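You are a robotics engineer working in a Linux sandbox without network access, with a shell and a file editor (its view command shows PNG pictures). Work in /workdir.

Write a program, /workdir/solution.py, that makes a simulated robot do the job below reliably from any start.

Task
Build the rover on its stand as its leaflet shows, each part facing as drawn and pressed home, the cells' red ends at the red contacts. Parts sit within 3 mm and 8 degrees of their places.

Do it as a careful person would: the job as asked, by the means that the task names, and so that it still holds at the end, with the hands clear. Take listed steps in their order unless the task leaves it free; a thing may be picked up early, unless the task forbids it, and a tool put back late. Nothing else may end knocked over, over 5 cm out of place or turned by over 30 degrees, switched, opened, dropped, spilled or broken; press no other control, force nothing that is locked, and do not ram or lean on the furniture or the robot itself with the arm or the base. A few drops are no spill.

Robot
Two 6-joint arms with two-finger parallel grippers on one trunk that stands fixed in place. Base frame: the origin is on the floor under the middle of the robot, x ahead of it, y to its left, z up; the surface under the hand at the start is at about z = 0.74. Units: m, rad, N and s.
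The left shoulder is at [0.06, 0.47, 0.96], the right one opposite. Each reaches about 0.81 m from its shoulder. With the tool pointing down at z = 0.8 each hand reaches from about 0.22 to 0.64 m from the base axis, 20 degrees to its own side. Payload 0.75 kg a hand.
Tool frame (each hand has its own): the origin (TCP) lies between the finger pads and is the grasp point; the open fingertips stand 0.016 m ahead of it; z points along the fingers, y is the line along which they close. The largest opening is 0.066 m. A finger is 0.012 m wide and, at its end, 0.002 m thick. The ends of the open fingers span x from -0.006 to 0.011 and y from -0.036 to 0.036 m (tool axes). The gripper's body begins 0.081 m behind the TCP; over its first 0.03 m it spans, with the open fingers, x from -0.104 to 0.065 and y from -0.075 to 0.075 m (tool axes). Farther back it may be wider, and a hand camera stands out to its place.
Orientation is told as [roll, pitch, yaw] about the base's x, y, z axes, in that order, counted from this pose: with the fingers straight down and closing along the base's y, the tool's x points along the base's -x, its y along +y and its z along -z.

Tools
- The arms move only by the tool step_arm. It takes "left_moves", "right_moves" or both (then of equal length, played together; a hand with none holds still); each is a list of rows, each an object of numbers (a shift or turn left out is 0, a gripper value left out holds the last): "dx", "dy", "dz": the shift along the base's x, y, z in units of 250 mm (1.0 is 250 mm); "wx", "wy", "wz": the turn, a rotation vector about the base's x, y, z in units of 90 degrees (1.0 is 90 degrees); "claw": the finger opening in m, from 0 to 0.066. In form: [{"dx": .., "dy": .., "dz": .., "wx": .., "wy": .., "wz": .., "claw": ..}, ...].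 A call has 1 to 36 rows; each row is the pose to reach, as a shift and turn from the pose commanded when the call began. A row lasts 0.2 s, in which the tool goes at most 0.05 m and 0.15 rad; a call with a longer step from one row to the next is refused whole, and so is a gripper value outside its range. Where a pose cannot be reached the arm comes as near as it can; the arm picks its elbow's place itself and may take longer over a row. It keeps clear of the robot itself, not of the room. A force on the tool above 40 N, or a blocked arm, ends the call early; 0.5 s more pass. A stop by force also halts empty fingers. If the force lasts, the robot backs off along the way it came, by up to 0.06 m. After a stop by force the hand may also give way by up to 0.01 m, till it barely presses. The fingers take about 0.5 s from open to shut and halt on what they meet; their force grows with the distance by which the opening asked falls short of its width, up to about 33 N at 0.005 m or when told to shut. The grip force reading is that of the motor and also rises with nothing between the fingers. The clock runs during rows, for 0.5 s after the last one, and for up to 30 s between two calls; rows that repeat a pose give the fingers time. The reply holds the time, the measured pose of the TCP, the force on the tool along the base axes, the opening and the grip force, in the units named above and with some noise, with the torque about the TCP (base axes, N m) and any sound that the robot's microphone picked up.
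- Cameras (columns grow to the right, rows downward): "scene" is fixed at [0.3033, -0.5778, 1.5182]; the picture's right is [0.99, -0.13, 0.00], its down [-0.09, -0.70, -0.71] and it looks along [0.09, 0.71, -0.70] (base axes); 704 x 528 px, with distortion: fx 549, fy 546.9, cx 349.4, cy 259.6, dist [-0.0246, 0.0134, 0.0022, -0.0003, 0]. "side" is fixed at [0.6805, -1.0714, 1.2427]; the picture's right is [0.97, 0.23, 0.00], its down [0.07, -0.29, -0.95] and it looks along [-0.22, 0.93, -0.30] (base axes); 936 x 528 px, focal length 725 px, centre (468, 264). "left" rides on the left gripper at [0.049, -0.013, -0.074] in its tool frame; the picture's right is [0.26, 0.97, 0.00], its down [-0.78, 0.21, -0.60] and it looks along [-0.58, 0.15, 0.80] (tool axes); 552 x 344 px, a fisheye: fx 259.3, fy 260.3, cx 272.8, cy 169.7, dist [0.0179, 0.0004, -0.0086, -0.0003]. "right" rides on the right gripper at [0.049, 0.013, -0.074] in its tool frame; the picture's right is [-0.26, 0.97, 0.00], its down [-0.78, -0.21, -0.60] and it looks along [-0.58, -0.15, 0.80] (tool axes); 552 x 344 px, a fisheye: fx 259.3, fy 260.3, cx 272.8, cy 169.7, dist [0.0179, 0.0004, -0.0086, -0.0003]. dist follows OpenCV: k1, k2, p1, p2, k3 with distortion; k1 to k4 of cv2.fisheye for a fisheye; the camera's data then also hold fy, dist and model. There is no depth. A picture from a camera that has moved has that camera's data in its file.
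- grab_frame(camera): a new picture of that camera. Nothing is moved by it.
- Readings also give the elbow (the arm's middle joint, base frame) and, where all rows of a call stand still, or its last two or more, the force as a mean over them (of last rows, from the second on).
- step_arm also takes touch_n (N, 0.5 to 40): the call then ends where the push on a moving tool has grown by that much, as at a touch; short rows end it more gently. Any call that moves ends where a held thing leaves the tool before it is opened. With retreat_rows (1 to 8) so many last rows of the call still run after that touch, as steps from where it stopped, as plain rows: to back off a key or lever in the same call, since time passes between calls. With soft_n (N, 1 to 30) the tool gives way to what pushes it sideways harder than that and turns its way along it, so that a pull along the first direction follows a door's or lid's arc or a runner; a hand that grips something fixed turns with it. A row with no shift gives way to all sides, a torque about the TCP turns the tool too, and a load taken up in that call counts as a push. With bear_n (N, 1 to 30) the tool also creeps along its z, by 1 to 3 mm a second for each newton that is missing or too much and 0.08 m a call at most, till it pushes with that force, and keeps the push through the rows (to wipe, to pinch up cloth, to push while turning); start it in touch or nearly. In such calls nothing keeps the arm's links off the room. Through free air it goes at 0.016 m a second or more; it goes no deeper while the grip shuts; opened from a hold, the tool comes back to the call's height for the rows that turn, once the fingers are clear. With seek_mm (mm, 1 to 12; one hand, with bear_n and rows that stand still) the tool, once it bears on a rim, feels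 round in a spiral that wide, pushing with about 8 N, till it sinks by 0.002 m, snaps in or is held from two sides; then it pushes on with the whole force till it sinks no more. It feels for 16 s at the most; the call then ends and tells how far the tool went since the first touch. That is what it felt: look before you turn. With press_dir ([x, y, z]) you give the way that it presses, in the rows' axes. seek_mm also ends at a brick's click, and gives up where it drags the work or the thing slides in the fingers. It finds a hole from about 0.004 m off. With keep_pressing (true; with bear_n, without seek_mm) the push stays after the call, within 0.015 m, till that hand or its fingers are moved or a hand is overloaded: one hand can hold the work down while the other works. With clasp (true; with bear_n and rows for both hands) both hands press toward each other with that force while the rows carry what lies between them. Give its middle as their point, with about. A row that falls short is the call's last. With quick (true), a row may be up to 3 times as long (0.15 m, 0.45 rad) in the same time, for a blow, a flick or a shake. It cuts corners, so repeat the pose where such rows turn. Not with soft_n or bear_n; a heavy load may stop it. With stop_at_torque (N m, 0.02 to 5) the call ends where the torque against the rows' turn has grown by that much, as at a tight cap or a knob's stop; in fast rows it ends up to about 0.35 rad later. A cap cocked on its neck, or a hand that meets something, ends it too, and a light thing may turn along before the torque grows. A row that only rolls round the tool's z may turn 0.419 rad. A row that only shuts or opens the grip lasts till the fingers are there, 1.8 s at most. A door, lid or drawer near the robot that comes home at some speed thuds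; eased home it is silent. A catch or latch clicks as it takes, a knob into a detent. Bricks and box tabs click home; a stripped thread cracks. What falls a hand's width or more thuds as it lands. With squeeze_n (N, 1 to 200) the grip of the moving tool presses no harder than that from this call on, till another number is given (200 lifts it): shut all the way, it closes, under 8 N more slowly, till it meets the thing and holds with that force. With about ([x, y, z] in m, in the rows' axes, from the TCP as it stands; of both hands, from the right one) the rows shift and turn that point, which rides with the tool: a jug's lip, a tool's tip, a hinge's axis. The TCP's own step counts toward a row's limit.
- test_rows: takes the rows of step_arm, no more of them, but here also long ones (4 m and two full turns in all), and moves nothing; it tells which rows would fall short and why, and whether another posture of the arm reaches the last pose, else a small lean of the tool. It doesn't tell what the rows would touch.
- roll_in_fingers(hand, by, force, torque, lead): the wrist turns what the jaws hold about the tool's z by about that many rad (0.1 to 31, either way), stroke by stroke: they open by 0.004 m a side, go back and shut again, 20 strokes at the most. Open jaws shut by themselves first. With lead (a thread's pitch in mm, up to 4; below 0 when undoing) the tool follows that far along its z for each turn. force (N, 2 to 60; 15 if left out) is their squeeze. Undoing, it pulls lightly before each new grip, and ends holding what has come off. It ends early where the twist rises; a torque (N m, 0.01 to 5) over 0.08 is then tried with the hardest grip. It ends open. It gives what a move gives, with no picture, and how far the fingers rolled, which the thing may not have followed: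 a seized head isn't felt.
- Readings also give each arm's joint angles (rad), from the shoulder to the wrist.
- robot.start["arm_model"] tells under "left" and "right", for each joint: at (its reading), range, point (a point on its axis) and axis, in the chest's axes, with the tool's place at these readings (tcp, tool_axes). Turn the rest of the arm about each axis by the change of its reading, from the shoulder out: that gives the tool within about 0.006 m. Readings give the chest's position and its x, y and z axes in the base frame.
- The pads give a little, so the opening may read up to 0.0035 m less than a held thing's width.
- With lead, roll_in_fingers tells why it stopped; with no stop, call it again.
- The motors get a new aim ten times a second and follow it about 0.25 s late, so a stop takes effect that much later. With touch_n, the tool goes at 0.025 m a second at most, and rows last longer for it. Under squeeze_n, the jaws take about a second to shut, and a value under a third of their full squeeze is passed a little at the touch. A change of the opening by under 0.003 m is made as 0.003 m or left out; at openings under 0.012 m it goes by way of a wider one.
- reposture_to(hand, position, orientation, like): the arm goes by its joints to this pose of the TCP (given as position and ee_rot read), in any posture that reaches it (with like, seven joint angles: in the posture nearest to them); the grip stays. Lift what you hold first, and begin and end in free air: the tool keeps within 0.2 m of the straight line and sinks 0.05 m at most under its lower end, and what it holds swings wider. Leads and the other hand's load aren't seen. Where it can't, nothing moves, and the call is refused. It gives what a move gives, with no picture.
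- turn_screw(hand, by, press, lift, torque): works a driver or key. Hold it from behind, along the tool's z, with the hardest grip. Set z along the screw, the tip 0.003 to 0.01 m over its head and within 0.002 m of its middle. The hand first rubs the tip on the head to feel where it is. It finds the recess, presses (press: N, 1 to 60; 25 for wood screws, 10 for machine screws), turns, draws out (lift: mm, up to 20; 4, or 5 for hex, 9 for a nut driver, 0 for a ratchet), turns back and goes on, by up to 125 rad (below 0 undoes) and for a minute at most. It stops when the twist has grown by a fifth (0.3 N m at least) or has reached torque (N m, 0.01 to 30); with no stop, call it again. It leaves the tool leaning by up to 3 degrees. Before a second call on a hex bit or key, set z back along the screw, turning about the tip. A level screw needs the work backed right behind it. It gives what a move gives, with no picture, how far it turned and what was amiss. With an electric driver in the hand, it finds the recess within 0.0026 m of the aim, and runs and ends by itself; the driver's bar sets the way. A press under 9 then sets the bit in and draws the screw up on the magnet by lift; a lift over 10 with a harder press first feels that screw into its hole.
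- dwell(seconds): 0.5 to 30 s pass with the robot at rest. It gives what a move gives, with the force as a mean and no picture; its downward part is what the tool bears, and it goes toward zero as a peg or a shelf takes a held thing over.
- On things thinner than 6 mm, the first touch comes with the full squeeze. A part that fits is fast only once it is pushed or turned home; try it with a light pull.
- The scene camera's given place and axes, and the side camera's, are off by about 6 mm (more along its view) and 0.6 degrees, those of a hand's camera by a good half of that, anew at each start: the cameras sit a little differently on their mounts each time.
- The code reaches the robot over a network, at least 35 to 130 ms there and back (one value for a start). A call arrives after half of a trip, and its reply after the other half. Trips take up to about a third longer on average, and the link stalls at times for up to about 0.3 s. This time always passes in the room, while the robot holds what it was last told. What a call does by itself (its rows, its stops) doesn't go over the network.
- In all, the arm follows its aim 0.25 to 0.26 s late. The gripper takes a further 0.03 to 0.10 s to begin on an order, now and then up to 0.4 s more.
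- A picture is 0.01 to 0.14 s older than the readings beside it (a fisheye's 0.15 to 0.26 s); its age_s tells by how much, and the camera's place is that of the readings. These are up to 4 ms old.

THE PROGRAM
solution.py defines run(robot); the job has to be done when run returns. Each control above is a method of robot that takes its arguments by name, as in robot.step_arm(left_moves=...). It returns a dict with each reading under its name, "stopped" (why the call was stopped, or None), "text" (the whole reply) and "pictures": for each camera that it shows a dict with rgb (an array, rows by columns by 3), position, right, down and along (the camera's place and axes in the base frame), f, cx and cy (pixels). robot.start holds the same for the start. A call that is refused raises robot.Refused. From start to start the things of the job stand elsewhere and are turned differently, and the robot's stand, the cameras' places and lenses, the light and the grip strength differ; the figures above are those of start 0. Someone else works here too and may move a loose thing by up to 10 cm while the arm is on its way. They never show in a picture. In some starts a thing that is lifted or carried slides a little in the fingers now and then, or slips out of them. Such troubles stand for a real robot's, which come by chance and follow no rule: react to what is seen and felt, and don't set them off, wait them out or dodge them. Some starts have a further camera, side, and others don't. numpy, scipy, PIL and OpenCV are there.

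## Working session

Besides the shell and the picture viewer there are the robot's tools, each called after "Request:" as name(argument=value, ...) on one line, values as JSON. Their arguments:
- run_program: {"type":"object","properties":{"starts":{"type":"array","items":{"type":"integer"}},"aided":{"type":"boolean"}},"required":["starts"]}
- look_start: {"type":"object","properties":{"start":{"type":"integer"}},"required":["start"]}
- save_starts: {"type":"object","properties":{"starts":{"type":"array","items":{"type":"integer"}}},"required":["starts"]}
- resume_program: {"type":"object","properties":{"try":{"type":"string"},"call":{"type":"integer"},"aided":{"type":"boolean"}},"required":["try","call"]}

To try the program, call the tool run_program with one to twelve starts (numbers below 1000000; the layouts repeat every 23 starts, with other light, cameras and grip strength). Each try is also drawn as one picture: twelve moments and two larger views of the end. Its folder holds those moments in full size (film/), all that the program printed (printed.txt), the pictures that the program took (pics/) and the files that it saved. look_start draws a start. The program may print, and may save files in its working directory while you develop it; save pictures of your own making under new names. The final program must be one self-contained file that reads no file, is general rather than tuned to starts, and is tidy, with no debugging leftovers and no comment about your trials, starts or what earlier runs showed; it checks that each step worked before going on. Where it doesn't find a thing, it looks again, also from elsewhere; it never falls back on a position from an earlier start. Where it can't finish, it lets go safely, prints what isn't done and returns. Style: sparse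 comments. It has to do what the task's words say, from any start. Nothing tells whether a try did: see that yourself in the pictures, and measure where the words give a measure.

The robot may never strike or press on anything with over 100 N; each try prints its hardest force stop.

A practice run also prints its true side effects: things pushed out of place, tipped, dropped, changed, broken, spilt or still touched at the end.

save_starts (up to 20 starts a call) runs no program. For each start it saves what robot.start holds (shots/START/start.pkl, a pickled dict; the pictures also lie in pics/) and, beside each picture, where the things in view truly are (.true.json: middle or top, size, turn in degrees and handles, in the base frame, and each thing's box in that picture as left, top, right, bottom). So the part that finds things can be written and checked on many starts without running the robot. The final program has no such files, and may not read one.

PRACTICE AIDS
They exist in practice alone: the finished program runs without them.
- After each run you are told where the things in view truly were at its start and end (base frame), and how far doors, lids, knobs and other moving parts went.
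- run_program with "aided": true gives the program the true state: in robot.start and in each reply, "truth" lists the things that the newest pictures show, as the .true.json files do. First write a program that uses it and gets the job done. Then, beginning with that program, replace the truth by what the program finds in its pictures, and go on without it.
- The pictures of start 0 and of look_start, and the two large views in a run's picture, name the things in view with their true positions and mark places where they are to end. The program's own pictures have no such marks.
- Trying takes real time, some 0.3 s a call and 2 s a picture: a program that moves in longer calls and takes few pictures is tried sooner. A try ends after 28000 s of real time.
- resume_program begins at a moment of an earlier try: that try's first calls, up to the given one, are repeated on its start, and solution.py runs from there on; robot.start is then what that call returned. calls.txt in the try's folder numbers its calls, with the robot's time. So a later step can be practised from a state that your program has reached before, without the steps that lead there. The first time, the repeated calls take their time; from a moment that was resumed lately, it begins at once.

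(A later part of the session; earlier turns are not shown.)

```bash
cd /workdir; cat src/f_bench.py
```

```text
# ---------------------------------------------------------------- the bench

CHASSIS, FIXTURES, BENCH = Shape(chassis()), Shape(fixtures(), 2), Shape(bench(), 20)
LEAFLET, LEAFLET_FOOT, LEAFLET_LEAN = Shape(leaflet(), 5), Shape(leaflet_foot(), 10), pose(R=rot(30.5 * DEG * EY))
NEXT_STATION, PALM = Shape(next_station(), 100), Shape(palm(), 100)
STATION = [(CHASSIS, pose()), (FIXTURES, pose()), (BENCH, pose())]
looks_of = functools.cache(Looks)


@functools.cache
def finger_shape(gap, colour="blind"):
    return Shape(fingers(gap, colour), 1 if colour == "black" else 10)


def supporter(shape, clues, edge_share=1.0):
    """A function that scores poses of a shape by the mean support of several pictures."""
    def score(Ts, spread):
        total = 0
        for clue in clues:
            faces, edges = clue.scores(looks_of(shape), Ts, spread)
            total = total + faces + edge_share * edges
        return total / len(clues)
    return score


def find_station(picture):
    """How well the chassis shows, the station's pose in the base frame, and the picture posed in the station's."""
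    picture = picture.posed(shifted(picture.T, (-450, 0, -740)), [(BENCH, pose())])
    score = supporter(CHASSIS, [Clues(picture, np.zeros(3), 600)])
    Ts = np.array([pose((x, y, 0), rot(EZ * yaw * DEG)) for x in range(-120, 121, 15)
                   for y in range(-300, 301, 15) for yaw in (-15, 0, 15)])
    Ts = Ts[np.argsort(-score(Ts, 16))[:6]]
    Ts, scores = anneal(score, Ts, CHASSIS.middle, np.outer([12, 8, 5, 3, 2], (1, 1, 0.3)), np.outer([6, 4, 2, 1, 1], EZ))
    T = fit_edges(CHASSIS, Ts[0], [(picture, [])], belief(10, (0.6, 0.6, 3)), (4, 3, 2), gap=2)[0]
    eye, seen = picture.T[:3, 3], apply(T, 57 * EZ)
    seen = eye + (seen - eye) * (eye[2] - 57) / (eye[2] - seen[2])
    return scores[0], pose(seen + (450, 0, 683), rot(EZ * rotvec(T)[2])), picture.posed(inv(T) @ picture.T, STATION)


class Bench:
    """The two arms and what is known of the things around them."""

    def __init__(self, robot, parts):
        self.link = Link(robot)
        self.arms = [Arm(self.link, name) for name in ("left", "right")]
        self.parts, self.scene_camera, self.margin, self.leeway = parts, None, 45, 0.0
        self.easel = [(LEAFLET, pose((170, y, 0)) @ LEAFLET_LEAN) for y in (-200, 200)]
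        self.rover, self.walls = pose(), [(NEXT_STATION, pose())]

    def other(self, arm):
        return self.arms[1 - self.arms.index(arm)]

    def remoteness(self, spots):
        return np.min([length((spots - arm.chain.shoulder)[..., :2]) for arm in self.arms], 0)

    def bodies(self, *but):
        return [(CHASSIS, self.rover)] + STATION[1:] + self.easel + [
            (part.shape, part.T) for part in self.parts if part.T is not None and not part.holder and part not in but]

    def obstacles(self, *but):
        return self.bodies(*but) + self.walls

    def hands(self, *but):
        """The hands and what they hold, as bodies."""
        found = []
        for arm in self.arms:
            tool = arm.tool
            if arm not in but:
                found += [(finger_shape(round(arm.gap) or -2), tool), (PALM, tool)]
            if arm.load and arm.load not in but:
                found.append((arm.load.shape, tool @ arm.load.grip))
        return found

    # ------------------------------------------------------------ moving

    def bulk(self, arm, q, gap=None):
        """Spheres that fill an arm's hand, forearm and load at many joint readings."""
        Ts = arm.chain.forward(q + arm.calibration.offsets)
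        error = between(arm.chain.forward(q[0] + arm.calibration.offsets), arm.calibration.predict(q[0])[0])
        Ts[:, :3, 3] += error[:3]
        groups = [hand_at(Ts, arm.gap if gap is None else gap, arm.side), arm.limb(q)]
        if arm.load:
            points = apply(arm.load.grip, arm.load.skin)
            groups.append((points @ Ts[:, :3, :3].transpose(0, 2, 1) + Ts[:, None, :3, 3], np.ones(len(points))))
        return np.concatenate([c for c, _ in groups], 1), np.concatenate([r for _, r in groups])

    def room(self, arm, q, gap=None):
        """Clearance from the bench, the things on it and the other arm."""
        centres, radii = self.bulk(arm, q, gap)
        other = self.other(arm)
        theirs, sizes = self.bulk(other, other.q[None])
        return np.min([clearance(self.obstacles(), centres, radii, self.margin + 5), arm.pedestal_room(q) - 8,
                       sphere_gap(centres, radii, theirs[0], sizes)], 0)

    def route(self, arm, goal, gap=None):
        """Joint waypoints that keep clear of everything, or None."""
        begin = arm.q
        ends = [self.room(arm, q[None], gap)[0] for q in (begin, goal)]
        lifts = [np.array([0, -a, b, 0, 0, 0]) for a, b in ((0, 0), (0.12, 0.04), (0.25, 0.15), (0.45, 0.4))]
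        routes = [[begin, begin + a, goal + b, goal] for a in lifts for b in lifts]
        routes.sort(key=lambda r: np.abs(np.diff(r, axis=0)).sum())
        for _ in range(120):
            a, b = (lifts[RANDOM.integers(4)] + RANDOM.normal(size=6) * (0.1, 0.05, 0.15, 0.1, 0.15, 0) for _ in "ab")
            middle = (begin + goal) / 2
            middle[:3] += RANDOM.random() * (arm.home[:3] - middle[:3]) + lifts[RANDOM.integers(4)][:3]
            routes.append([begin, begin + a * RANDOM.random(), middle, goal + b * RANDOM.random(), goal])
        best, fallback = -self.margin, None
        for route in routes:
            q = np.vstack([np.linspace(a, b, int((np.abs(b - a) * (40, 40, 30, 15, 15, 8)).max()) + 2) for a, b in zip(route, route[1:])])
            inner = np.array(route[1:-1])
            if (inner[:, 4] < min(0.2, begin[4])).any() or (inner[:, 2] < min(0.5, begin[2], goal[2])).any() or not within_range(inner):
                continue
            tips = arm.chain.forward(q + arm.calibration.offsets)[:, :3, 3]
            way = np.r_[0, np.cumsum(length(np.diff(tips, axis=0)))]
            room = self.room(arm, q, gap)
            short = (room - np.minimum(self.margin, np.minimum(ends[0] + 0.2 * way, ends[1] + 0.2 * (way[-1] - way)) - 2)).min()
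            if arm.load:
                overhang = np.maximum(-175 - tips[:, 0], tips[:, 1] - 390)
                short = min(short, -0.03 * (overhang.max() - max(overhang[0], overhang[-1], 0) - 5))
            if short >= 0:
                return route[1:]
            if short > best and room.min() >= min(6, min(ends) - 1):
                best, fallback = short, route[1:]
        return fallback

    def travel(self, arm, goal, claw=None, pace=1.0):
        route = self.route(arm, goal, claw)
        if route is None:
            raise Trouble("no free way for the arm")
        if not arm.follow(route, pace, claw):
            raise Trouble("the arm was stopped on its way")

    @staticmethod
    def parked(arm):
        return np.abs(arm.q - arm.home)[:3].max() < 0.15

    def park(self, arm):
        if not self.parked(arm):
            self.travel(arm, np.r_[arm.home[:3], 0, arm.home[4], np.clip(arm.q[5], -1.5, 1.5)])

    # ------------------------------------------------------------ seeing

    def viewpoints(self, arm, marks, distance, elevation=60, unlike=(), but=(), avoid=None):
        """Joint readings from which the hand's camera has some spots in view, with their costs, best first."""
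        marks, directions = np.atleast_2d(marks).astype(float), sphere_points(260)
        target, directions = marks.mean(0), directions[directions[:, 2] > 0.25]
        bodies = self.bodies(*but) + self.hands(arm, *but)
        hidden = np.mean([cast(bodies, mark, directions)[0] < distance for mark in marks], 0)
        cost = 2 * np.abs(np.arcsin(directions[:, 2]) - elevation * DEG) + 6 * hidden
        for eye in unlike:
            cost += 4 * (directions @ unit(eye - target)) ** 6
        sight = swing((-0.36, -0.1 * arm.side, 1), EZ)
        R = np.array([swing(EZ, -d) for d in directions])[:, None] @ about(2, np.arange(16) * np.pi / 8) @ sight
        found = []
        for stretch in (1, 1.25, 1.6):
            Ts = poses((target + directions * distance * stretch)[:, None] - R @ arm.mount[:3, 3], R)
            q, strain = arm.strain(Ts)
            total = cost[:, None] + strain + 5 * (stretch - 1) + 0.5 * np.abs(q - arm.q).max(-1)
            found.append(np.c_[total.ravel(), q.reshape(-1, 6)])
        found = np.vstack(found)
        found = found[np.argsort(found[:, 0])[:np.isfinite(found[:, 0]).sum()]]
        for k in range(0, len(found), 200):
            some = found[k:k + 200]
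            if avoid:
                some = some[sphere_gap(*self.bulk(arm, some[:, 1:], 66), *avoid) > 45]
            if len(some) > 3:
                some = some[self.room(arm, some[:, 1:], None if arm.load else 66) > 0.7 * self.margin]
            if len(some) > 3:
                return some[:, 1:], some[:, 0]
        return [], [np.inf]

    def go_to_view(self, arm, marks, distance, **wishes):
        for q in self.viewpoints(arm, marks, distance, **wishes)[0][:12:3]:
            route = self.route(arm, q, None if arm.load else 66)
            if route and arm.follow(route, claw=None if arm.load else 66):
                return
        raise Trouble("no place to look from")

    def posed(self, arm, picture, q, *but):
        if arm.grey is not None:
            picture.grey = arm.grey
        tool = arm.calibration.predict(q)[0]
        picture.hands = self.hands(arm, *but) + [(finger_shape(round(arm.gap) or -2), tool)]
        picture = picture.posed(tool @ arm.mount, self.bodies(*but) + picture.hands)
        arm.grey = picture.grey
        return picture

    def look(self, arm, *but):
        """A picture from a hand; where it shows the chassis, it also teaches the arm where it is."""
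        picture, q = self.link.picture(arm.name), arm.q
        picture.sighted = self.sight_chassis(arm, self.posed(arm, picture, q), q)
        return self.posed(arm, picture, q, *but)

    def sight_chassis(self, arm, picture, q):
        tool, covariance = arm.calibration.predict(q)
        if np.linalg.norm(picture.T[:3, 3] - CHASSIS.middle) > 450:
            return False
        M = lever(self.rover[:3, 3] - tool[:3, 3])
        covariance = M @ covariance @ M.T
        doubt, T = np.sqrt(np.trace(covariance[:3, :3])), self.rover
        others = [body for body in picture.bodies if body[0] is not CHASSIS]
        jolted = self.link.jolted and doubt < 6
        slide = np.diag([25.0 * jolted, 0, 0, 0, 0, 0])
        if doubt > 6 or jolted:
            score = supporter(CHASSIS, [Clues(picture.posed(picture.T, [(BENCH, pose())] + picture.hands), CHASSIS.middle, 200)])
        if doubt > 6:
            Ts = np.array([nudged(T, step) for step in RANDOM.multivariate_normal(np.zeros(6), 1.5 * covariance, 600)])
            Ts = Ts[np.argsort(-score(Ts, 16))[:6]]
            T = anneal(score, Ts, CHASSIS.middle, (10, 8, 6, 4, 3, 2, 2, 1), (4, 3, 3, 2, 2, 1.5, 1, 1), 40)[0][0]
        starts = [T]
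        if jolted:
            Ts = np.array([shifted(T, x * EX) for x in range(-24, 25, 2)])
            starts.append(Ts[score(Ts, 3).argmax()])
        widths = (8, 5, 3, 2) if doubt > 2.5 or jolted else (4, 2)
        fits = [fit_edges(CHASSIS, T, [(picture, others)], np.linalg.inv(2 * covariance + 4 * slide), widths, self.rover, 4) for T in starts]
        T, info, (outline,) = max(fits, key=lambda fit: fit[2][0].weights.sum())
        dbg_sight(arm, self, T, outline, doubt)
        if outline.weights.sum() < 60 or outline.weights.mean() < 0.25:
            return False
        if jolted:
            noise = np.linalg.inv(info / 4 + belief(50, 20))
            self.slid(slide[0] @ np.linalg.solve(covariance + noise + slide, between(self.rover, T)))
        arm.calibration.add(q, self.rover @ inv(T) @ tool, M.T @ (info / 4) @ M)
        return True

    def slid(self, distance):
        """Notes that the chassis has slid along its stand."""
        dbg("slid %.1f" % distance)
        self.link.jolted = False
        if abs(distance) > 0.6:
            self.rover = shifted(self.rover, distance * EX)
            for part in self.parts:
                if part.seat:
                    part.T = shifted(part.T, distance * EX)

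    def overview(self):
        picture = self.link.picture("scene")
        picture.hands = self.hands()
        return picture.posed(self.scene_camera, self.bodies() + picture.hands)

    # ------------------------------------------------------------ getting ready

    def set_up(self):
        """Finds the station and the easel and calibrates both arms; gives the pictures taken."""
        found = []
        for turn in (0, 0.6, -0.6):
            for arm in self.arms:
                arm.follow([arm.home + (turn, 0, 0, 0, 0, 0)], claw=66)
            found.append(find_station(self.link.picture("scene")))
            dbg("station", turn, found[-1][0], found[-1][1][:3, 3])
            if found[-1][0] > 0.45:
                break
        score, origin, scene = max(found, key=lambda station: station[0])
        if score < 0.1:
            raise Trouble("the chassis isn't in sight")
        self.scene_camera = scene.T
        self.walls.append((Shape([box("blind", (PEDESTAL[0] - 300, 0), (300, 620), (600, PEDESTAL[1]))], 100), inv(origin)))
        for arm in self.arms:
            arm.set_origin(origin)
        pictures = [scene]
        for arm in self.arms:
            pictures += self.calibrate(arm)
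            self.park(arm)
        self.find_easel(pictures)
        self.margin = 20
        return pictures

    def calibrate(self, arm):
        shots = []
        for x, distance, elevation in ((0, 250, 60), (-40, 220, 45), (30, 220, 60), (-30, 210, 75)):
            self.go_to_view(arm, (x, 0, 95), distance - 35, elevation=elevation, unlike=[p.T[:3, 3] for p, _ in shots])
            shots.append((self.posed(arm, self.link.picture(arm.name), arm.q), arm.q))
        self.fit_mount(arm, [picture for picture, _ in shots])
        waiting = shots
        for _ in range(2):
            waiting = [(picture, q) for picture, q in waiting if not self.sight_chassis(arm, self.posed(arm, picture, q), q)]
        if len(waiting) > 2:
            raise Trouble(f"the {arm.name} hand can't make out the chassis")
        return [self.posed(arm, picture, q) for picture, q in shots]

    @staticmethod
    def fit_mount(arm, pictures):
        """Finds how the camera sits on the hand from the outline of the fingers."""
        views = [(picture.posed(arm.mount, []), []) for picture in pictures]
        T = fit_edges(finger_shape(66, "black"), pose(), views, belief(3, 0.3), (30, 16, 8, 4, 2), gap=4, rim=True)[0]
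        arm.mount = inv(T) @ arm.mount

    def find_easel(self, pictures):
        known = STATION + [(Shape(back_wall(), 500), pose())]
        score = supporter(LEAFLET, [Clues(picture.posed(picture.T, known), np.array([300.0, 0, 130]), 700) for picture in pictures], 2.0)
        Ts = np.array([[pose((x, y, 0), rot(EZ * yaw * DEG)) @ LEAFLET_LEAN for x in range(150, 351, 20) for yaw in range(-18, 19, 6)]
                       for y in range(-250, 251, 25)])
        Ts = np.array([row[score(row, 30).argmax()] for row in Ts])
        for sizes, count in (((20, 14, 10), 10), ((8, 6, 5, 4, 3), 3)):
            Ts = Ts[np.argsort(-score(Ts, sizes[0]))[:count]]
            Ts = anneal(score, Ts, np.zeros(3), np.outer(sizes, (1, 1, 0)), np.outer(sizes, EZ) / 4)[0]
        self.easel = [(LEAFLET, Ts[0]), (LEAFLET_FOOT, Ts[0] @ inv(LEAFLET_LEAN))]
```

```bash
cd /workdir; cat src/g_parts.py src/h_search.py
```

```text
# ---------------------------------------------------------------- parts

class Kind:
    """A kind of part: its shape, telling colours, the side it lies safely on, where to pinch it and its symmetry."""

    def __init__(self, solids, keys, underside, pinches, turns=1, axis=EZ, flips=False, edge=(0, 0, 0)):
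        self.shape, self.keys, self.axis, self.round = Shape(solids, 0.7), keys, axis, turns > 4
        self.pinches, self.edge = pinches, edge
        shape = self.shape
        self.symmetries = np.array([pose(shape.middle, rot(axis * 2 * np.pi * k / turns) @ flip) @ pose(-shape.middle)
                                    for flip in [np.eye(3), rot(EZ * np.pi)][:1 + flips] for k in range(turns)])
        self.tip = self.symmetries[:, :3, 3].mean(0)
        self.skin = shape.points[np.argsort(shape.lot)[:70]]
        self.corners = shape.vertices[ConvexHull(shape.vertices).vertices]
        mass = shape.halves.prod(1)
        self.centre = mass @ shape.centres / mass.sum()
        planes = hull(self.corners)[0]
        heights = -(planes[:, :3] @ self.centre + planes[:, 3])
        self.downs = np.array([n for n, h in zip(planes[:, :3], heights) if (planes[:, :3] @ n * h - heights).max() < 1e-3])
        self.rests = []
        for down in self.downs:
            if all((self.symmetries[:, :3, :3] @ down @ R[2]).min() > -0.98 for R in self.rests):
                self.rests.append(swing(down, -EZ))
        self.lying = self.laid(swing(self.downs[np.argmax(self.downs @ underside)], -EZ), np.zeros(3))

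    def grasps(self):
        return Grasps(self)

    def edgewise(self, Gs):
        """Whether grasps hold the part by a thin edge, which a hard squeeze could shoot out of the fingers."""
        return np.abs(Gs[..., :3, 1] @ self.edge) > 0.9

    def lowest(self, Ts):
        return (Ts[..., 2, :3] @ self.corners.T).min(-1) + Ts[..., 2, 3]

    def laid(self, R, spot, floor=0.0):
        """Poses with the given rotations, their middle over a spot and their lowest point on a floor."""
        Ts = poses(spot - R @ self.shape.middle, R)
        Ts[..., 2, 3] += floor - self.lowest(Ts)
        return Ts

    def unrest(self, Ts):
        """How far poses are from lying flat on the mat, from 0 to 1."""
        tilt = np.arccos(np.clip((-Ts[:, 2, :3] @ self.downs.T).max(1), -1, 1))
        return 1 - np.exp(-(tilt / (10 * DEG)) ** 2 - (self.lowest(Ts) / 5) ** 2)

    def gap(self, A, B):
        """Shift of the middle and turn from pose A to pose B, symmetry aside."""
        traces = np.einsum("ij,kij->k", A[:3, :3].T @ B[:3, :3], self.symmetries[:, :3, :3])
        turn = np.arccos(np.clip((traces.max() - 1) / 2, -1, 1))
        if self.round:
            cosine = (A[:3, :3] @ self.axis) @ (B[:3, :3] @ self.axis)
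            turn = np.arccos(min(1, abs(cosine) if len(self.symmetries) > 24 else max(cosine, -1)))
        return np.linalg.norm(apply(A, self.shape.middle) - apply(B, self.shape.middle)), turn

    def distinct(self, Ts, count, shift, turn):
        kept = []
        for T in Ts:
            if len(kept) < count and all((np.array(self.gap(K, T)) > (shift, turn * DEG)).any() for K in kept):
                kept.append(T)
        return np.array(kept)

    def scorer(self, pictures, spot, reach):
        clues = [Clues(picture, spot, self.shape.radius + reach) for picture in pictures]
        support = supporter(self.shape, clues, 1.0 if self.keys else 2.0)
        return lambda Ts, spread: (support(Ts, spread) - 0.12 * self.unrest(Ts)
                                   - 0.05 * np.maximum(-self.lowest(Ts) - 2 - spread / 2, 0))

    def guesses(self, score, spot, doubt, known=()):
        """Likely poses of a loose part whose middle is about doubt mm from a spot; the best comes first."""
        R = (about(2, np.arange(36) * 10 * DEG)[:, None] @ np.array(self.rests)).reshape(-1, 3, 3)
        R = np.concatenate([np.resize(R, (1300, 3, 3)), Rotation.random(900, random_state=RANDOM).as_matrix()])
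        Ts = self.laid(R, spot + RANDOM.normal(size=(len(R), 3)) * doubt * 0.6)
        lift = np.maximum(spot[2] - Ts[:, 2, :3] @ self.shape.middle - Ts[:, 2, 3], 0)
        Ts[:, 2, 3] += lift * (RANDOM.random(len(Ts)) < 0.4)
        size = max(2.5, self.shape.radius / 6)
        Ts = self.distinct(Ts[np.argsort(-score(Ts, max(size, doubt / 2)))[:200]], 14, 2.5 * size, 28)
        Ts = np.concatenate([Ts, np.reshape(known, (-1, 4, 4))])
        turn = min(14, 400 / self.shape.radius)
        Ts = anneal(score, Ts, self.shape.middle, size * np.array([1, 0.8, 0.6, 0.5]), turn * np.array([1, 0.8, 0.6, 0.5]))[0]
        R = Ts[0, :3, :3] @ np.concatenate([about(axis, np.arange(1, 18) * 20 * DEG) for axis in range(3)])
        turned = self.laid(R, apply(Ts[0], self.shape.middle), max(self.lowest(Ts[0]), 0))
        Ts = np.concatenate([self.distinct(Ts, 5, size, 15), self.distinct(turned[np.argsort(-score(turned, size))], 4, size, 15)])
        scale = np.array([0.5, 0.4, 0.3, 0.2, 0.15])
        return anneal(score, Ts, self.shape.middle, size * scale, turn * scale, 36)


class Grasps:
    """Tool poses in a part's frame that pinch it, with their widths and costs."""

    def __init__(self, kind):
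        Ts, widths, costs, family = map(np.concatenate, zip(*itertools.starmap(self.pinching, kind.pinches)))
        centres, radii = hand_at(Ts, widths + 6)
        free = clearance([(kind.shape, pose())], centres, radii, 3) > 0
        self.Ts, self.widths, self.costs = Ts[free], widths[free], costs[free]
        self.family = np.unique(family[free], axis=0, return_inverse=True)[1].ravel()
        self.laying = lying_cost(kind, self.Ts, self.widths)

    @staticmethod
    def pinching(axis, centre, half, cost):
        """Grasps across a block: from all round, at several spots and depths."""
        closing, half = np.eye(3)["xyz".index(axis)], np.array(half, float)
        u, v = np.eye(3)[closing == 0]
        spots = [np.linspace(-1, 1, n) * (h - 3) if n > 1 else [0] for h in (half @ u, half @ v) for n in [min(int(h / 5.5) * 2 + 1, 5)]]
        angle, flip, a, b, back = np.array(list(itertools.product(range(0, 360, 15), (-1, 1), *spots, (0, 1.2, 2.4, 3.6)))).T
        y, z = np.outer(flip, closing), np.outer(np.cos(angle * DEG), u) + np.outer(np.sin(angle * DEG), v)
        R = np.stack([np.cross(y, z), y, z], -1)
        pads = np.outer(a, u) + np.outer(b, v) - back[:, None] * z
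        patch = np.array([(i, 0, k) for i in range(-4, 5, 2) for k in range(-4, 5, 2)]) @ R.transpose(0, 2, 1) + pads[:, None]
        overlap = np.clip((half - np.abs(patch)) / 2 + 0.5, 0, 1)[..., closing == 0].prod(2).mean(1)
        overlap /= overlap.max()
        family = np.c_[angle // 30, flip, (pads + centre + back[:, None] * z) // 14, np.abs(y)]
        found = poses(pads + centre - R @ PAD, R), np.full(len(R), 2 * half @ closing), cost + 0.12 * back + 1.5 * (1 - overlap), family
        return [x[overlap > 0.4] for x in found]

    def best(self, costs, count):
        """Indices of the cheapest grasps that differ from each other."""
        order = np.argsort(costs)[:np.isfinite(costs).sum()]
        return order[np.sort(np.unique(self.family[order], return_index=True)[1])][:count]


def tightness(room):
    return np.where(room > 0.2, 1.5 * np.exp(-np.abs(room)), np.inf)


def lying_cost(kind, Ts, widths):
    """What it costs to set a part down on the mat, or take it from there, with each grasp."""
    centres, radii = hand_at(Ts, widths + 6)
    up = (kind.lying @ kind.symmetries)[:, 2]
    up = np.unique(up.round(3), axis=0)
    return np.min([tightness((centres @ row[:3] + row[3] - radii).min(1)) + 2 * (1 + Ts[:, :3, 2] @ row[:3]) for row in up], 0)


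# A pinch is a closing axis, the middle and half sizes of the block between the fingers, and a cost.
KINDS = {
    "cell": Kind(cell(), ("lime",), -EZ, [("x", (0, 0, 9), (9, 11, 4), 0)], 24, EY),
    "wheel": Kind(wheel(), ("yellow",), EY, [("x", (0, 0, 0), (27.7, 8, 4), 0), ("y", (0, 0, 21), (5.4, 10, 5), 0.5)], 24, EY, True),
    "computer": Kind(computer(), ("green",), -EZ, [
        ("y", (35.5, 0, 9.1), (8.4, 15.2, 7.5), 0.3), ("x", (35.5, 0, 9.1), (8.4, 10, 7.5), 0.6),
        ("y", (-27, 0, 5.6), (4.6, 14.7, 4), 0.5), ("x", (-27, 0, 5.6), (4.6, 10, 4), 0.5),
        ("y", (6, 0, 3.9), (5, 12.2, 2.3), 1), ("x", (6, 0, 3.9), (12.2, 5, 2.3), 1),
        ("z", (0, 22, 0.8), (25, 5, 0.8), 2.5), ("z", (0, -22, 0.8), (25, 5, 0.8), 2.5)]),
    "bumper": Kind(bumper(), ("red",), EX, [("x", (0, 0, 14), (6, 40, 6), 0), ("z", (0, 33, 14), (6, 13, 6), 0.3),
                                            ("z", (0, -33, 14), (6, 13, 6), 0.3)], 2),
    "motor board": Kind(motor_board(), ("red", "blue"), -EX, [
        ("y", (0, 0, 8.3), (12, 20, 0.8), 0.5), ("y", (-7, 0, 13.5), (4.3, 19.3, 5.2), 0.3),
        ("x", (-7, 0, 14), (4.3, 5, 4.7), 0.5), ("x", (0, 0, 8.3), (12, 14, 0.8), 0.7),
        ("z", (7, 0, 8.7), (4, 5, 1.2), 2), ("y", (0, 0, 3.7), (2.2, 12.5, 3.7), 0.7)]),
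    "range sensor": Kind(range_sensor(), ("teal",), -EX, [
        ("y", (0, 0, 21.5), (1.2, 22.5, 10.5), 0), ("x", (-6.2, 13, 21.8), (7.4, 5.4, 5.4), 0.3),
        ("x", (-6.2, -13, 21.8), (7.4, 5.4, 5.4), 0.3), ("y", (0, 0, 5.4), (1.2, 5, 5.4), 1)]),
    "fuse": Kind(fuse(), ("pink",), EX, [("y", (0, 0, 15), (2.5, 9.5, 5), 0), ("y", (0, 0, 10), (2.5, 9.5, 3), 0.3),
                                         ("x", (0, 0, 13.5), (2.5, 5, 6.5), 0.8), ("z", (0, 0, 10), (2.5, 5, 10), 1.5)], 2, edge=EZ),
    "heat sink": Kind(heat_sink(), ("copper",), -EZ, [("y", (0, 0, 8), (10, 10, 8), 0), ("z", (0, 0, 8), (10, 10, 8), 1)], 4),
    "lamp": Kind(lamp(), ("orange",), -EZ, [("y", (0, 0, 14), (4, 7, 6), 0), ("y", (0, 0, 4), (3, 3.5, 4), 1.5)], 24),
    "scanner": Kind(scanner(), ("white",), -EZ, [("y", (0, 0, 23), (4, 21, 11), 0), ("y", (0, 0, 6), (4, 6, 5.4), 1.5)], 24),
    "mast": Kind(mast(), (), -EX, [("y", (0, 0, 43), (5.4, 6.6, 28), 0), ("x", (0, 0, 43), (8, 5.4, 28), 0),
                                   ("y", (-2, 0, 88), (10.9, 17, 13), 0.1), ("x", (-2, 0, 98), (11, 10, 4), 0.8)]),
}


class Part:
    """T is where it lies, None while that isn't known; grip is its pose in its holder's tool frame."""

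    def __init__(self, name):
        self.name, self.kind = name, KINDS[name]
        self.shape, self.skin = self.kind.shape, self.kind.skin
        self.T = self.holder = self.grip = self.width = self.seat = None
        self.dismissed, self.likeness, self.pressed = [], 0.0, 0

    @property
    def middle(self):
        return apply(self.T, self.shape.middle)


# A push beyond the end of the stand tips the chassis, unless a fingertip holds it down on one of the rests.
STAND_END, RESTS = -65.7, np.array([(74, 0), (42.6, 7), (42.6, -7)])


class Seat:
    """A part's place on the chassis: how high above it the part meets the rim and is surely in, and where to press it."""

    def __init__(self, name, at, depth, inside, tops, push=-EZ):
        self.name, self.T, self.depth, self.inside, self.tops, self.push = name, pose(at), depth, inside, tops, push
        self.overhangs = at[0] < STAND_END


SEATS = [Seat("cell", (x, 0, 56.5), 16, 10, [(0, 0, 18)]) for x in (24.0, -9.8)]
SEATS += [Seat("fuse", (63.8, -28.8, 56.2), 7, 4.2, [(0, 0, 20)])]
SEATS += [Seat("lamp", (-58.55, y, 55.4), 8, 4.8, [(0, 0, 24)]) for y in (-30.75, 30.75)]
SEATS += [Seat("computer", (7.1, 0, 81.5), 6, 2.8, [(6, 0, 2.4), (-12, 0, 1.6)]),
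          Seat("heat sink", (13.1, 0, 83.9), 4, 1.8, [(0, 0, 16)]),
          Seat("motor board", (-19.9, 0, 83.6), 7.5, 4.3, [(1, 0, 9.1), (-4.5, 5, 18.7), (-4.5, -5, 18.7)]),
          Seat("scanner", (86.6, 0, 65.5), 12, 8, [(-2, 0, 36)]),
          Seat("bumper", (-104.25, 0, 55.05), 8, 4.8, [(0, 0, 20)]),
          Seat("range sensor", (-81.4, 0, 58.4), 11, 7, [(0, 0, 32)]),
          Seat("mast", (-55.55, 0, 56.45), 12, 8, [(0, 0, 102)])]
SEATS += [Seat("wheel", (x, side * 56.7, 40.7), 12, 7, [(0, side * 9, 7)], -side * EY) for side in (-1, 1) for x in (59.0, -44.5)]
RACKED = {"cell": [pose((x, 159.8, 4)) for x in (-75.7, -115.7)], "wheel": [pose((92.2, 171 + 46 * k, 31.7)) for k in range(4)]}


# ---------------------------------------------------------------- finding parts

LOOKOUTS = [(-90, 110), (-90, 300), (150, 320), (170, 120), (-90, -130), (-70, -340), (190, -340), (190, -130)]
MAT, TABLE = np.array([(-216, -452), (312, 433)]), np.array([(-216, -560), (400, 433)])
FAINTEST = 0.25


class Missing(Trouble):
    """A part isn't where it was thought to be."""

    def __init__(self, part, why):
        super().__init__(f"the {part.name} {why}")
        self.part = part


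def visibility(picture, points):
    pixels = picture.project(points)
    return np.mean(picture.inside(pixels) & (sample(picture.backdrop[0], pixels) > np.linalg.norm(points - picture.T[:3, 3], axis=1) - 12))


class Chart:
    """Gathers the hints of several pictures on a grid between two corners of the bench."""

    def __init__(self, pictures, easel, corners):
        z, x, y = np.meshgrid((5, 15, 30, 66, 92), *(np.arange(low, high, 4.0) for low, high in zip(*corners)), indexing="ij")
        self.pictures, self.points, self.size, self.rays = pictures, np.c_[x.ravel(), y.ravel(), z.ravel()], z.shape, []
        index = np.flatnonzero((np.abs(self.points[:, :2]) < (125, 60)).all(1) | (self.points[:, 2] < 50))
        index = index[clearance(easel, self.points[index, None] * (1, 1, 0), np.zeros(1), 5) > 4]
        self.weight = np.full(len(self.points), 0.4)
        for picture in pictures:
            pixels, reach = picture.project(self.points[index]), np.linalg.norm(self.points[index] - picture.T[:3, 3], axis=1)
            shown = picture.inside(pixels) & (sample(picture.backdrop[0], pixels) > reach - 15) & (picture.focal[0] / reach > 0.45)
            self.rays.append((index[shown], pixels[shown], np.minimum(picture.focal[0] / reach[shown], 1)))
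            self.weight[index[shown]] += self.rays[-1][2]

    def spots(self, kind, taken):
        """Places where the pictures agree on a kind's colours, or on unexplained edges; best first."""
        value, points = np.zeros(len(self.points)), self.points
        for picture, (index, pixels, weight) in zip(self.pictures, self.rays):
            hint = picture.hint(kind.keys)
            for shape, T in taken:
                corners = picture.project(apply(T, shape.vertices))
                if picture.inside(corners).any() and np.ptp(corners, axis=0).max() < 400:
                    outline = cv2.convexHull(corners.round().astype(np.int32))
                    cv2.polylines(cv2.fillConvexPoly(hint, outline, 0), [outline], True, 0, 7)
            value[index] += weight * np.sqrt(sample(hint, pixels))
        value = (value / self.weight) ** 2 * (1 - points[:, 2] / 400)
        value = np.ravel([cv2.GaussianBlur(layer, (0, 0), kind.shape.radius / 16 + 0.3) for layer in value.reshape(self.size)])
        if not kind.keys:
            # Without a colour to go by, a part can't be told from the things of the next station.
            value[points[:, 1] < MAT[0, 1] - 15] = 0
        found, top = [], value.max()
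        while len(found) < (6 if kind.keys else 10) and value.max() > max(0.15 * top, 0.003):
            found.append(points[value.argmax()])
            value[np.linalg.norm(points[:, :2] - found[-1][:2], axis=1) < min(kind.shape.radius + 8, 38)] = 0
        return found


class Finder(Bench):
    """Finds the parts and keeps track of them."""

    def refreshed(self, picture, *but):
        return picture.posed(picture.T, self.bodies(*but) + picture.hands)

    def witnesses(self, pictures, spot, part):
        """The pictures that show a spot best, with all else that is known drawn in."""
        points = spot + sphere_points(30) * (1, 1, 0.2) * part.shape.radius
        worth = [visibility(p, points) ** 2 * p.focal[0] / np.linalg.norm(spot - p.T[:3, 3]) for p in pictures]
        return [self.refreshed(pictures[k], part) for k in np.argsort(worth)[:-5:-1] if worth[k] > 0.25 * max(worth)]

    def identify(self, part, chart):
        """Searches a chart's pictures for a part; gives the support for the place found."""
        kind, pictures, best = part.kind, chart.pictures, 0.12
        taken = [(other.shape, other.T) for other in self.parts if other.T is not None and not other.holder] + part.dismissed
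        for T in RACKED.get(part.name, ()):
            spot = apply(T, part.shape.middle)
            views = self.witnesses(pictures, spot, part)
            if views and all(apart(T, other)[0] > 15 for _, other in taken) and kind.scorer(views, spot, 10)(T[None], 3)[0] > FAINTEST:
                part.T = T
                return 1.0
        for spot in chart.spots(kind, taken):
            views = self.witnesses(pictures, spot, part)
            if views:
                Ts, scores = kind.guesses(kind.scorer(views, spot, 35), spot, 4 + part.shape.radius / 4)
                scores *= 1 if len(views) > 1 else 0.8
                if scores[0] > best:
                    part.T, best = Ts[0], scores[0]
                dbg("identify", part.name, spot, scores[:2], len(views))
            if best > 0.8:
                break
        return best

    def confirm(self, part, chart, support):
        """Takes a close look where a part was seen only faintly, and at the next likeliest places if it isn't there."""
        for _ in range(3):
            if part.T is None or support > 0.55:
                return
            try:
                return self.examine(part)
            except Missing:
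                part.T = None
                support = self.identify(part, chart)
        part.T = part.T if support > 0.55 else None

    def lost(self):
        return sorted((part for part in self.parts if part.T is None and not part.holder), key=lambda part: list(KINDS).index(part.name))

    def observer(self, spot, distance, **wishes):
        """Brings the hand that has the better view of a spot there."""
        costs = [self.viewpoints(arm, spot, distance, **wishes)[1][0] + 1.5 * self.parked(arm) + 100 * bool(arm.load) for arm in self.arms]
        arm = self.arms[np.argmin(costs)]
        self.park(self.other(arm))
        self.go_to_view(arm, spot, distance, **wishes)
        return arm

    def survey(self, near=None, pictures=()):
        """Looks for the parts whose place isn't known: round a spot first, then all over the bench."""
        rounds = [(LOOKOUTS, 75, MAT), (np.array(LOOKOUTS[::-1]) * 1.1 + (15, 0), 55, TABLE)]
        if near is not None:
            near = np.clip(near[:2], *MAT)
            rounds.insert(0, (near + np.outer((-1, 1), (0, 40)), 65, np.clip(near + np.outer((-1, 1), (180, 180)), *TABLE)))
        margin, self.margin = self.margin, 45
        for spots, elevation, corners in rounds:
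            pictures = list(pictures)
            for spot in spots:
                try:
                    arm = self.observer(np.r_[spot, 10], 290, elevation=elevation, unlike=[p.T[:3, 3] for p in pictures[-1:]])
                    pictures.append(self.look(arm))
                except Trouble:
                    continue
            for arm in self.arms:
                self.park(arm)
            chart = Chart(pictures + [self.overview()], self.easel, corners)
            for part, support in [(part, self.identify(part, chart)) for part in self.lost()]:
                self.confirm(part, chart, support)
            if not self.lost():
                break
        self.margin = margin

    def search(self, parts):
        """Looks everywhere for one of these parts, also where they were ruled out."""
        for part in parts:
            part.dismissed = []
        self.survey()
        if all(part.T is None for part in parts):
            raise Trouble(f"no {parts[0].name} is in sight")

    def examine(self, part):
        """Looks at a loose part from close by and fixes its pose."""
        spot, views, scores = part.middle, [], [0]
        for elevation in (70, 45, 50):
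            try:
                arm = self.observer(spot, 120 + part.shape.radius, elevation=elevation, unlike=[p.T[:3, 3] for p in views], but=[part])
            except Trouble:
                continue
            views.append(self.look(arm, part))
            if elevation < 70:
                Ts, scores = part.kind.guesses(part.kind.scorer(views, spot, 20), spot, 6, [part.T])
                rival = [s for T, s in zip(Ts, scores) if part.kind.gap(Ts[0], T)[1] > 25 * DEG]
                dbg("examine", part.name, scores[:3], rival[:1], part.kind.gap(part.T, Ts[0]))
                if scores[0] > 0.5 and max(rival, default=0) < 0.9 * scores[0]:
                    break
        if scores[0] < (0.4 if part.kind.keys else 0.28):
            part.dismissed = part.dismissed[-2:] + [(part.shape, part.T)]
            raise Missing(part, "isn't where it was seen")
        part.T = fit_edges(part.shape, Ts[0], [(p, p.bodies) for p in views], belief(4, 6), (6, 4, 2), gap=2, slack=0.8)[0]
        self.walls[0] = NEXT_STATION, pose(min(part.middle[1] + 450, 0) * EY)

    def sunk(self, part):
        """How far a part seems to lie below or above what it stands on, where that is an error of sight."""
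        feet = apply(part.T, part.kind.corners)
        feet = feet[feet[:, 2] < feet[:, 2].min() + 1]
        gaps = np.array([cast(self.bodies(part), foot + 4.5 * EZ, -EZ[None])[0][0] - 4.5 for foot in feet])
        gaps = gaps[gaps < 2.5]
        return np.median(gaps) if len(gaps) else min(feet[0, 2], 0)

    @staticmethod
    def match(part, T, pictures, shift, turn, R=np.eye(3)):
        """A part's pose in some pictures, near T by these errors along the axes R, and the support for it."""
        shape, middle = part.shape, apply(T, part.shape.middle)
        prior, M = belief(shift, turn, R), lever(middle - T[:3, 3])
        clues = [Clues(picture, middle, shape.radius + 3 * np.max(shift)) for picture in pictures]
        support = supporter(shape, clues, 1.0 if part.kind.keys else 2.0)

        def score(Ts, spread):
            steps = np.c_[Ts[:, :3, :3] @ shape.middle + Ts[:, :3, 3] - middle, Rotation.from_matrix(Ts[:, :3, :3] @ T[:3, :3].T).as_rotvec()]
            return support(Ts, spread) - 0.01 * ((steps @ prior) * steps).sum(1)

        scale = np.array([1, 0.7, 0.5, 0.3, 0.2])
        Ts, scores = anneal(score, np.array([T] * 3), shape.middle, scale * np.max(shift), scale * np.max(turn), 50)
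        found, _, outlines = fit_edges(shape, Ts[0], [(p, p.bodies) for p in pictures], M.T @ prior @ M, (5, 3, 2), T, 2, 0.3)
        dbg_match(part, T, found, pictures, outlines, scores[0])
        return found, scores[0]
```

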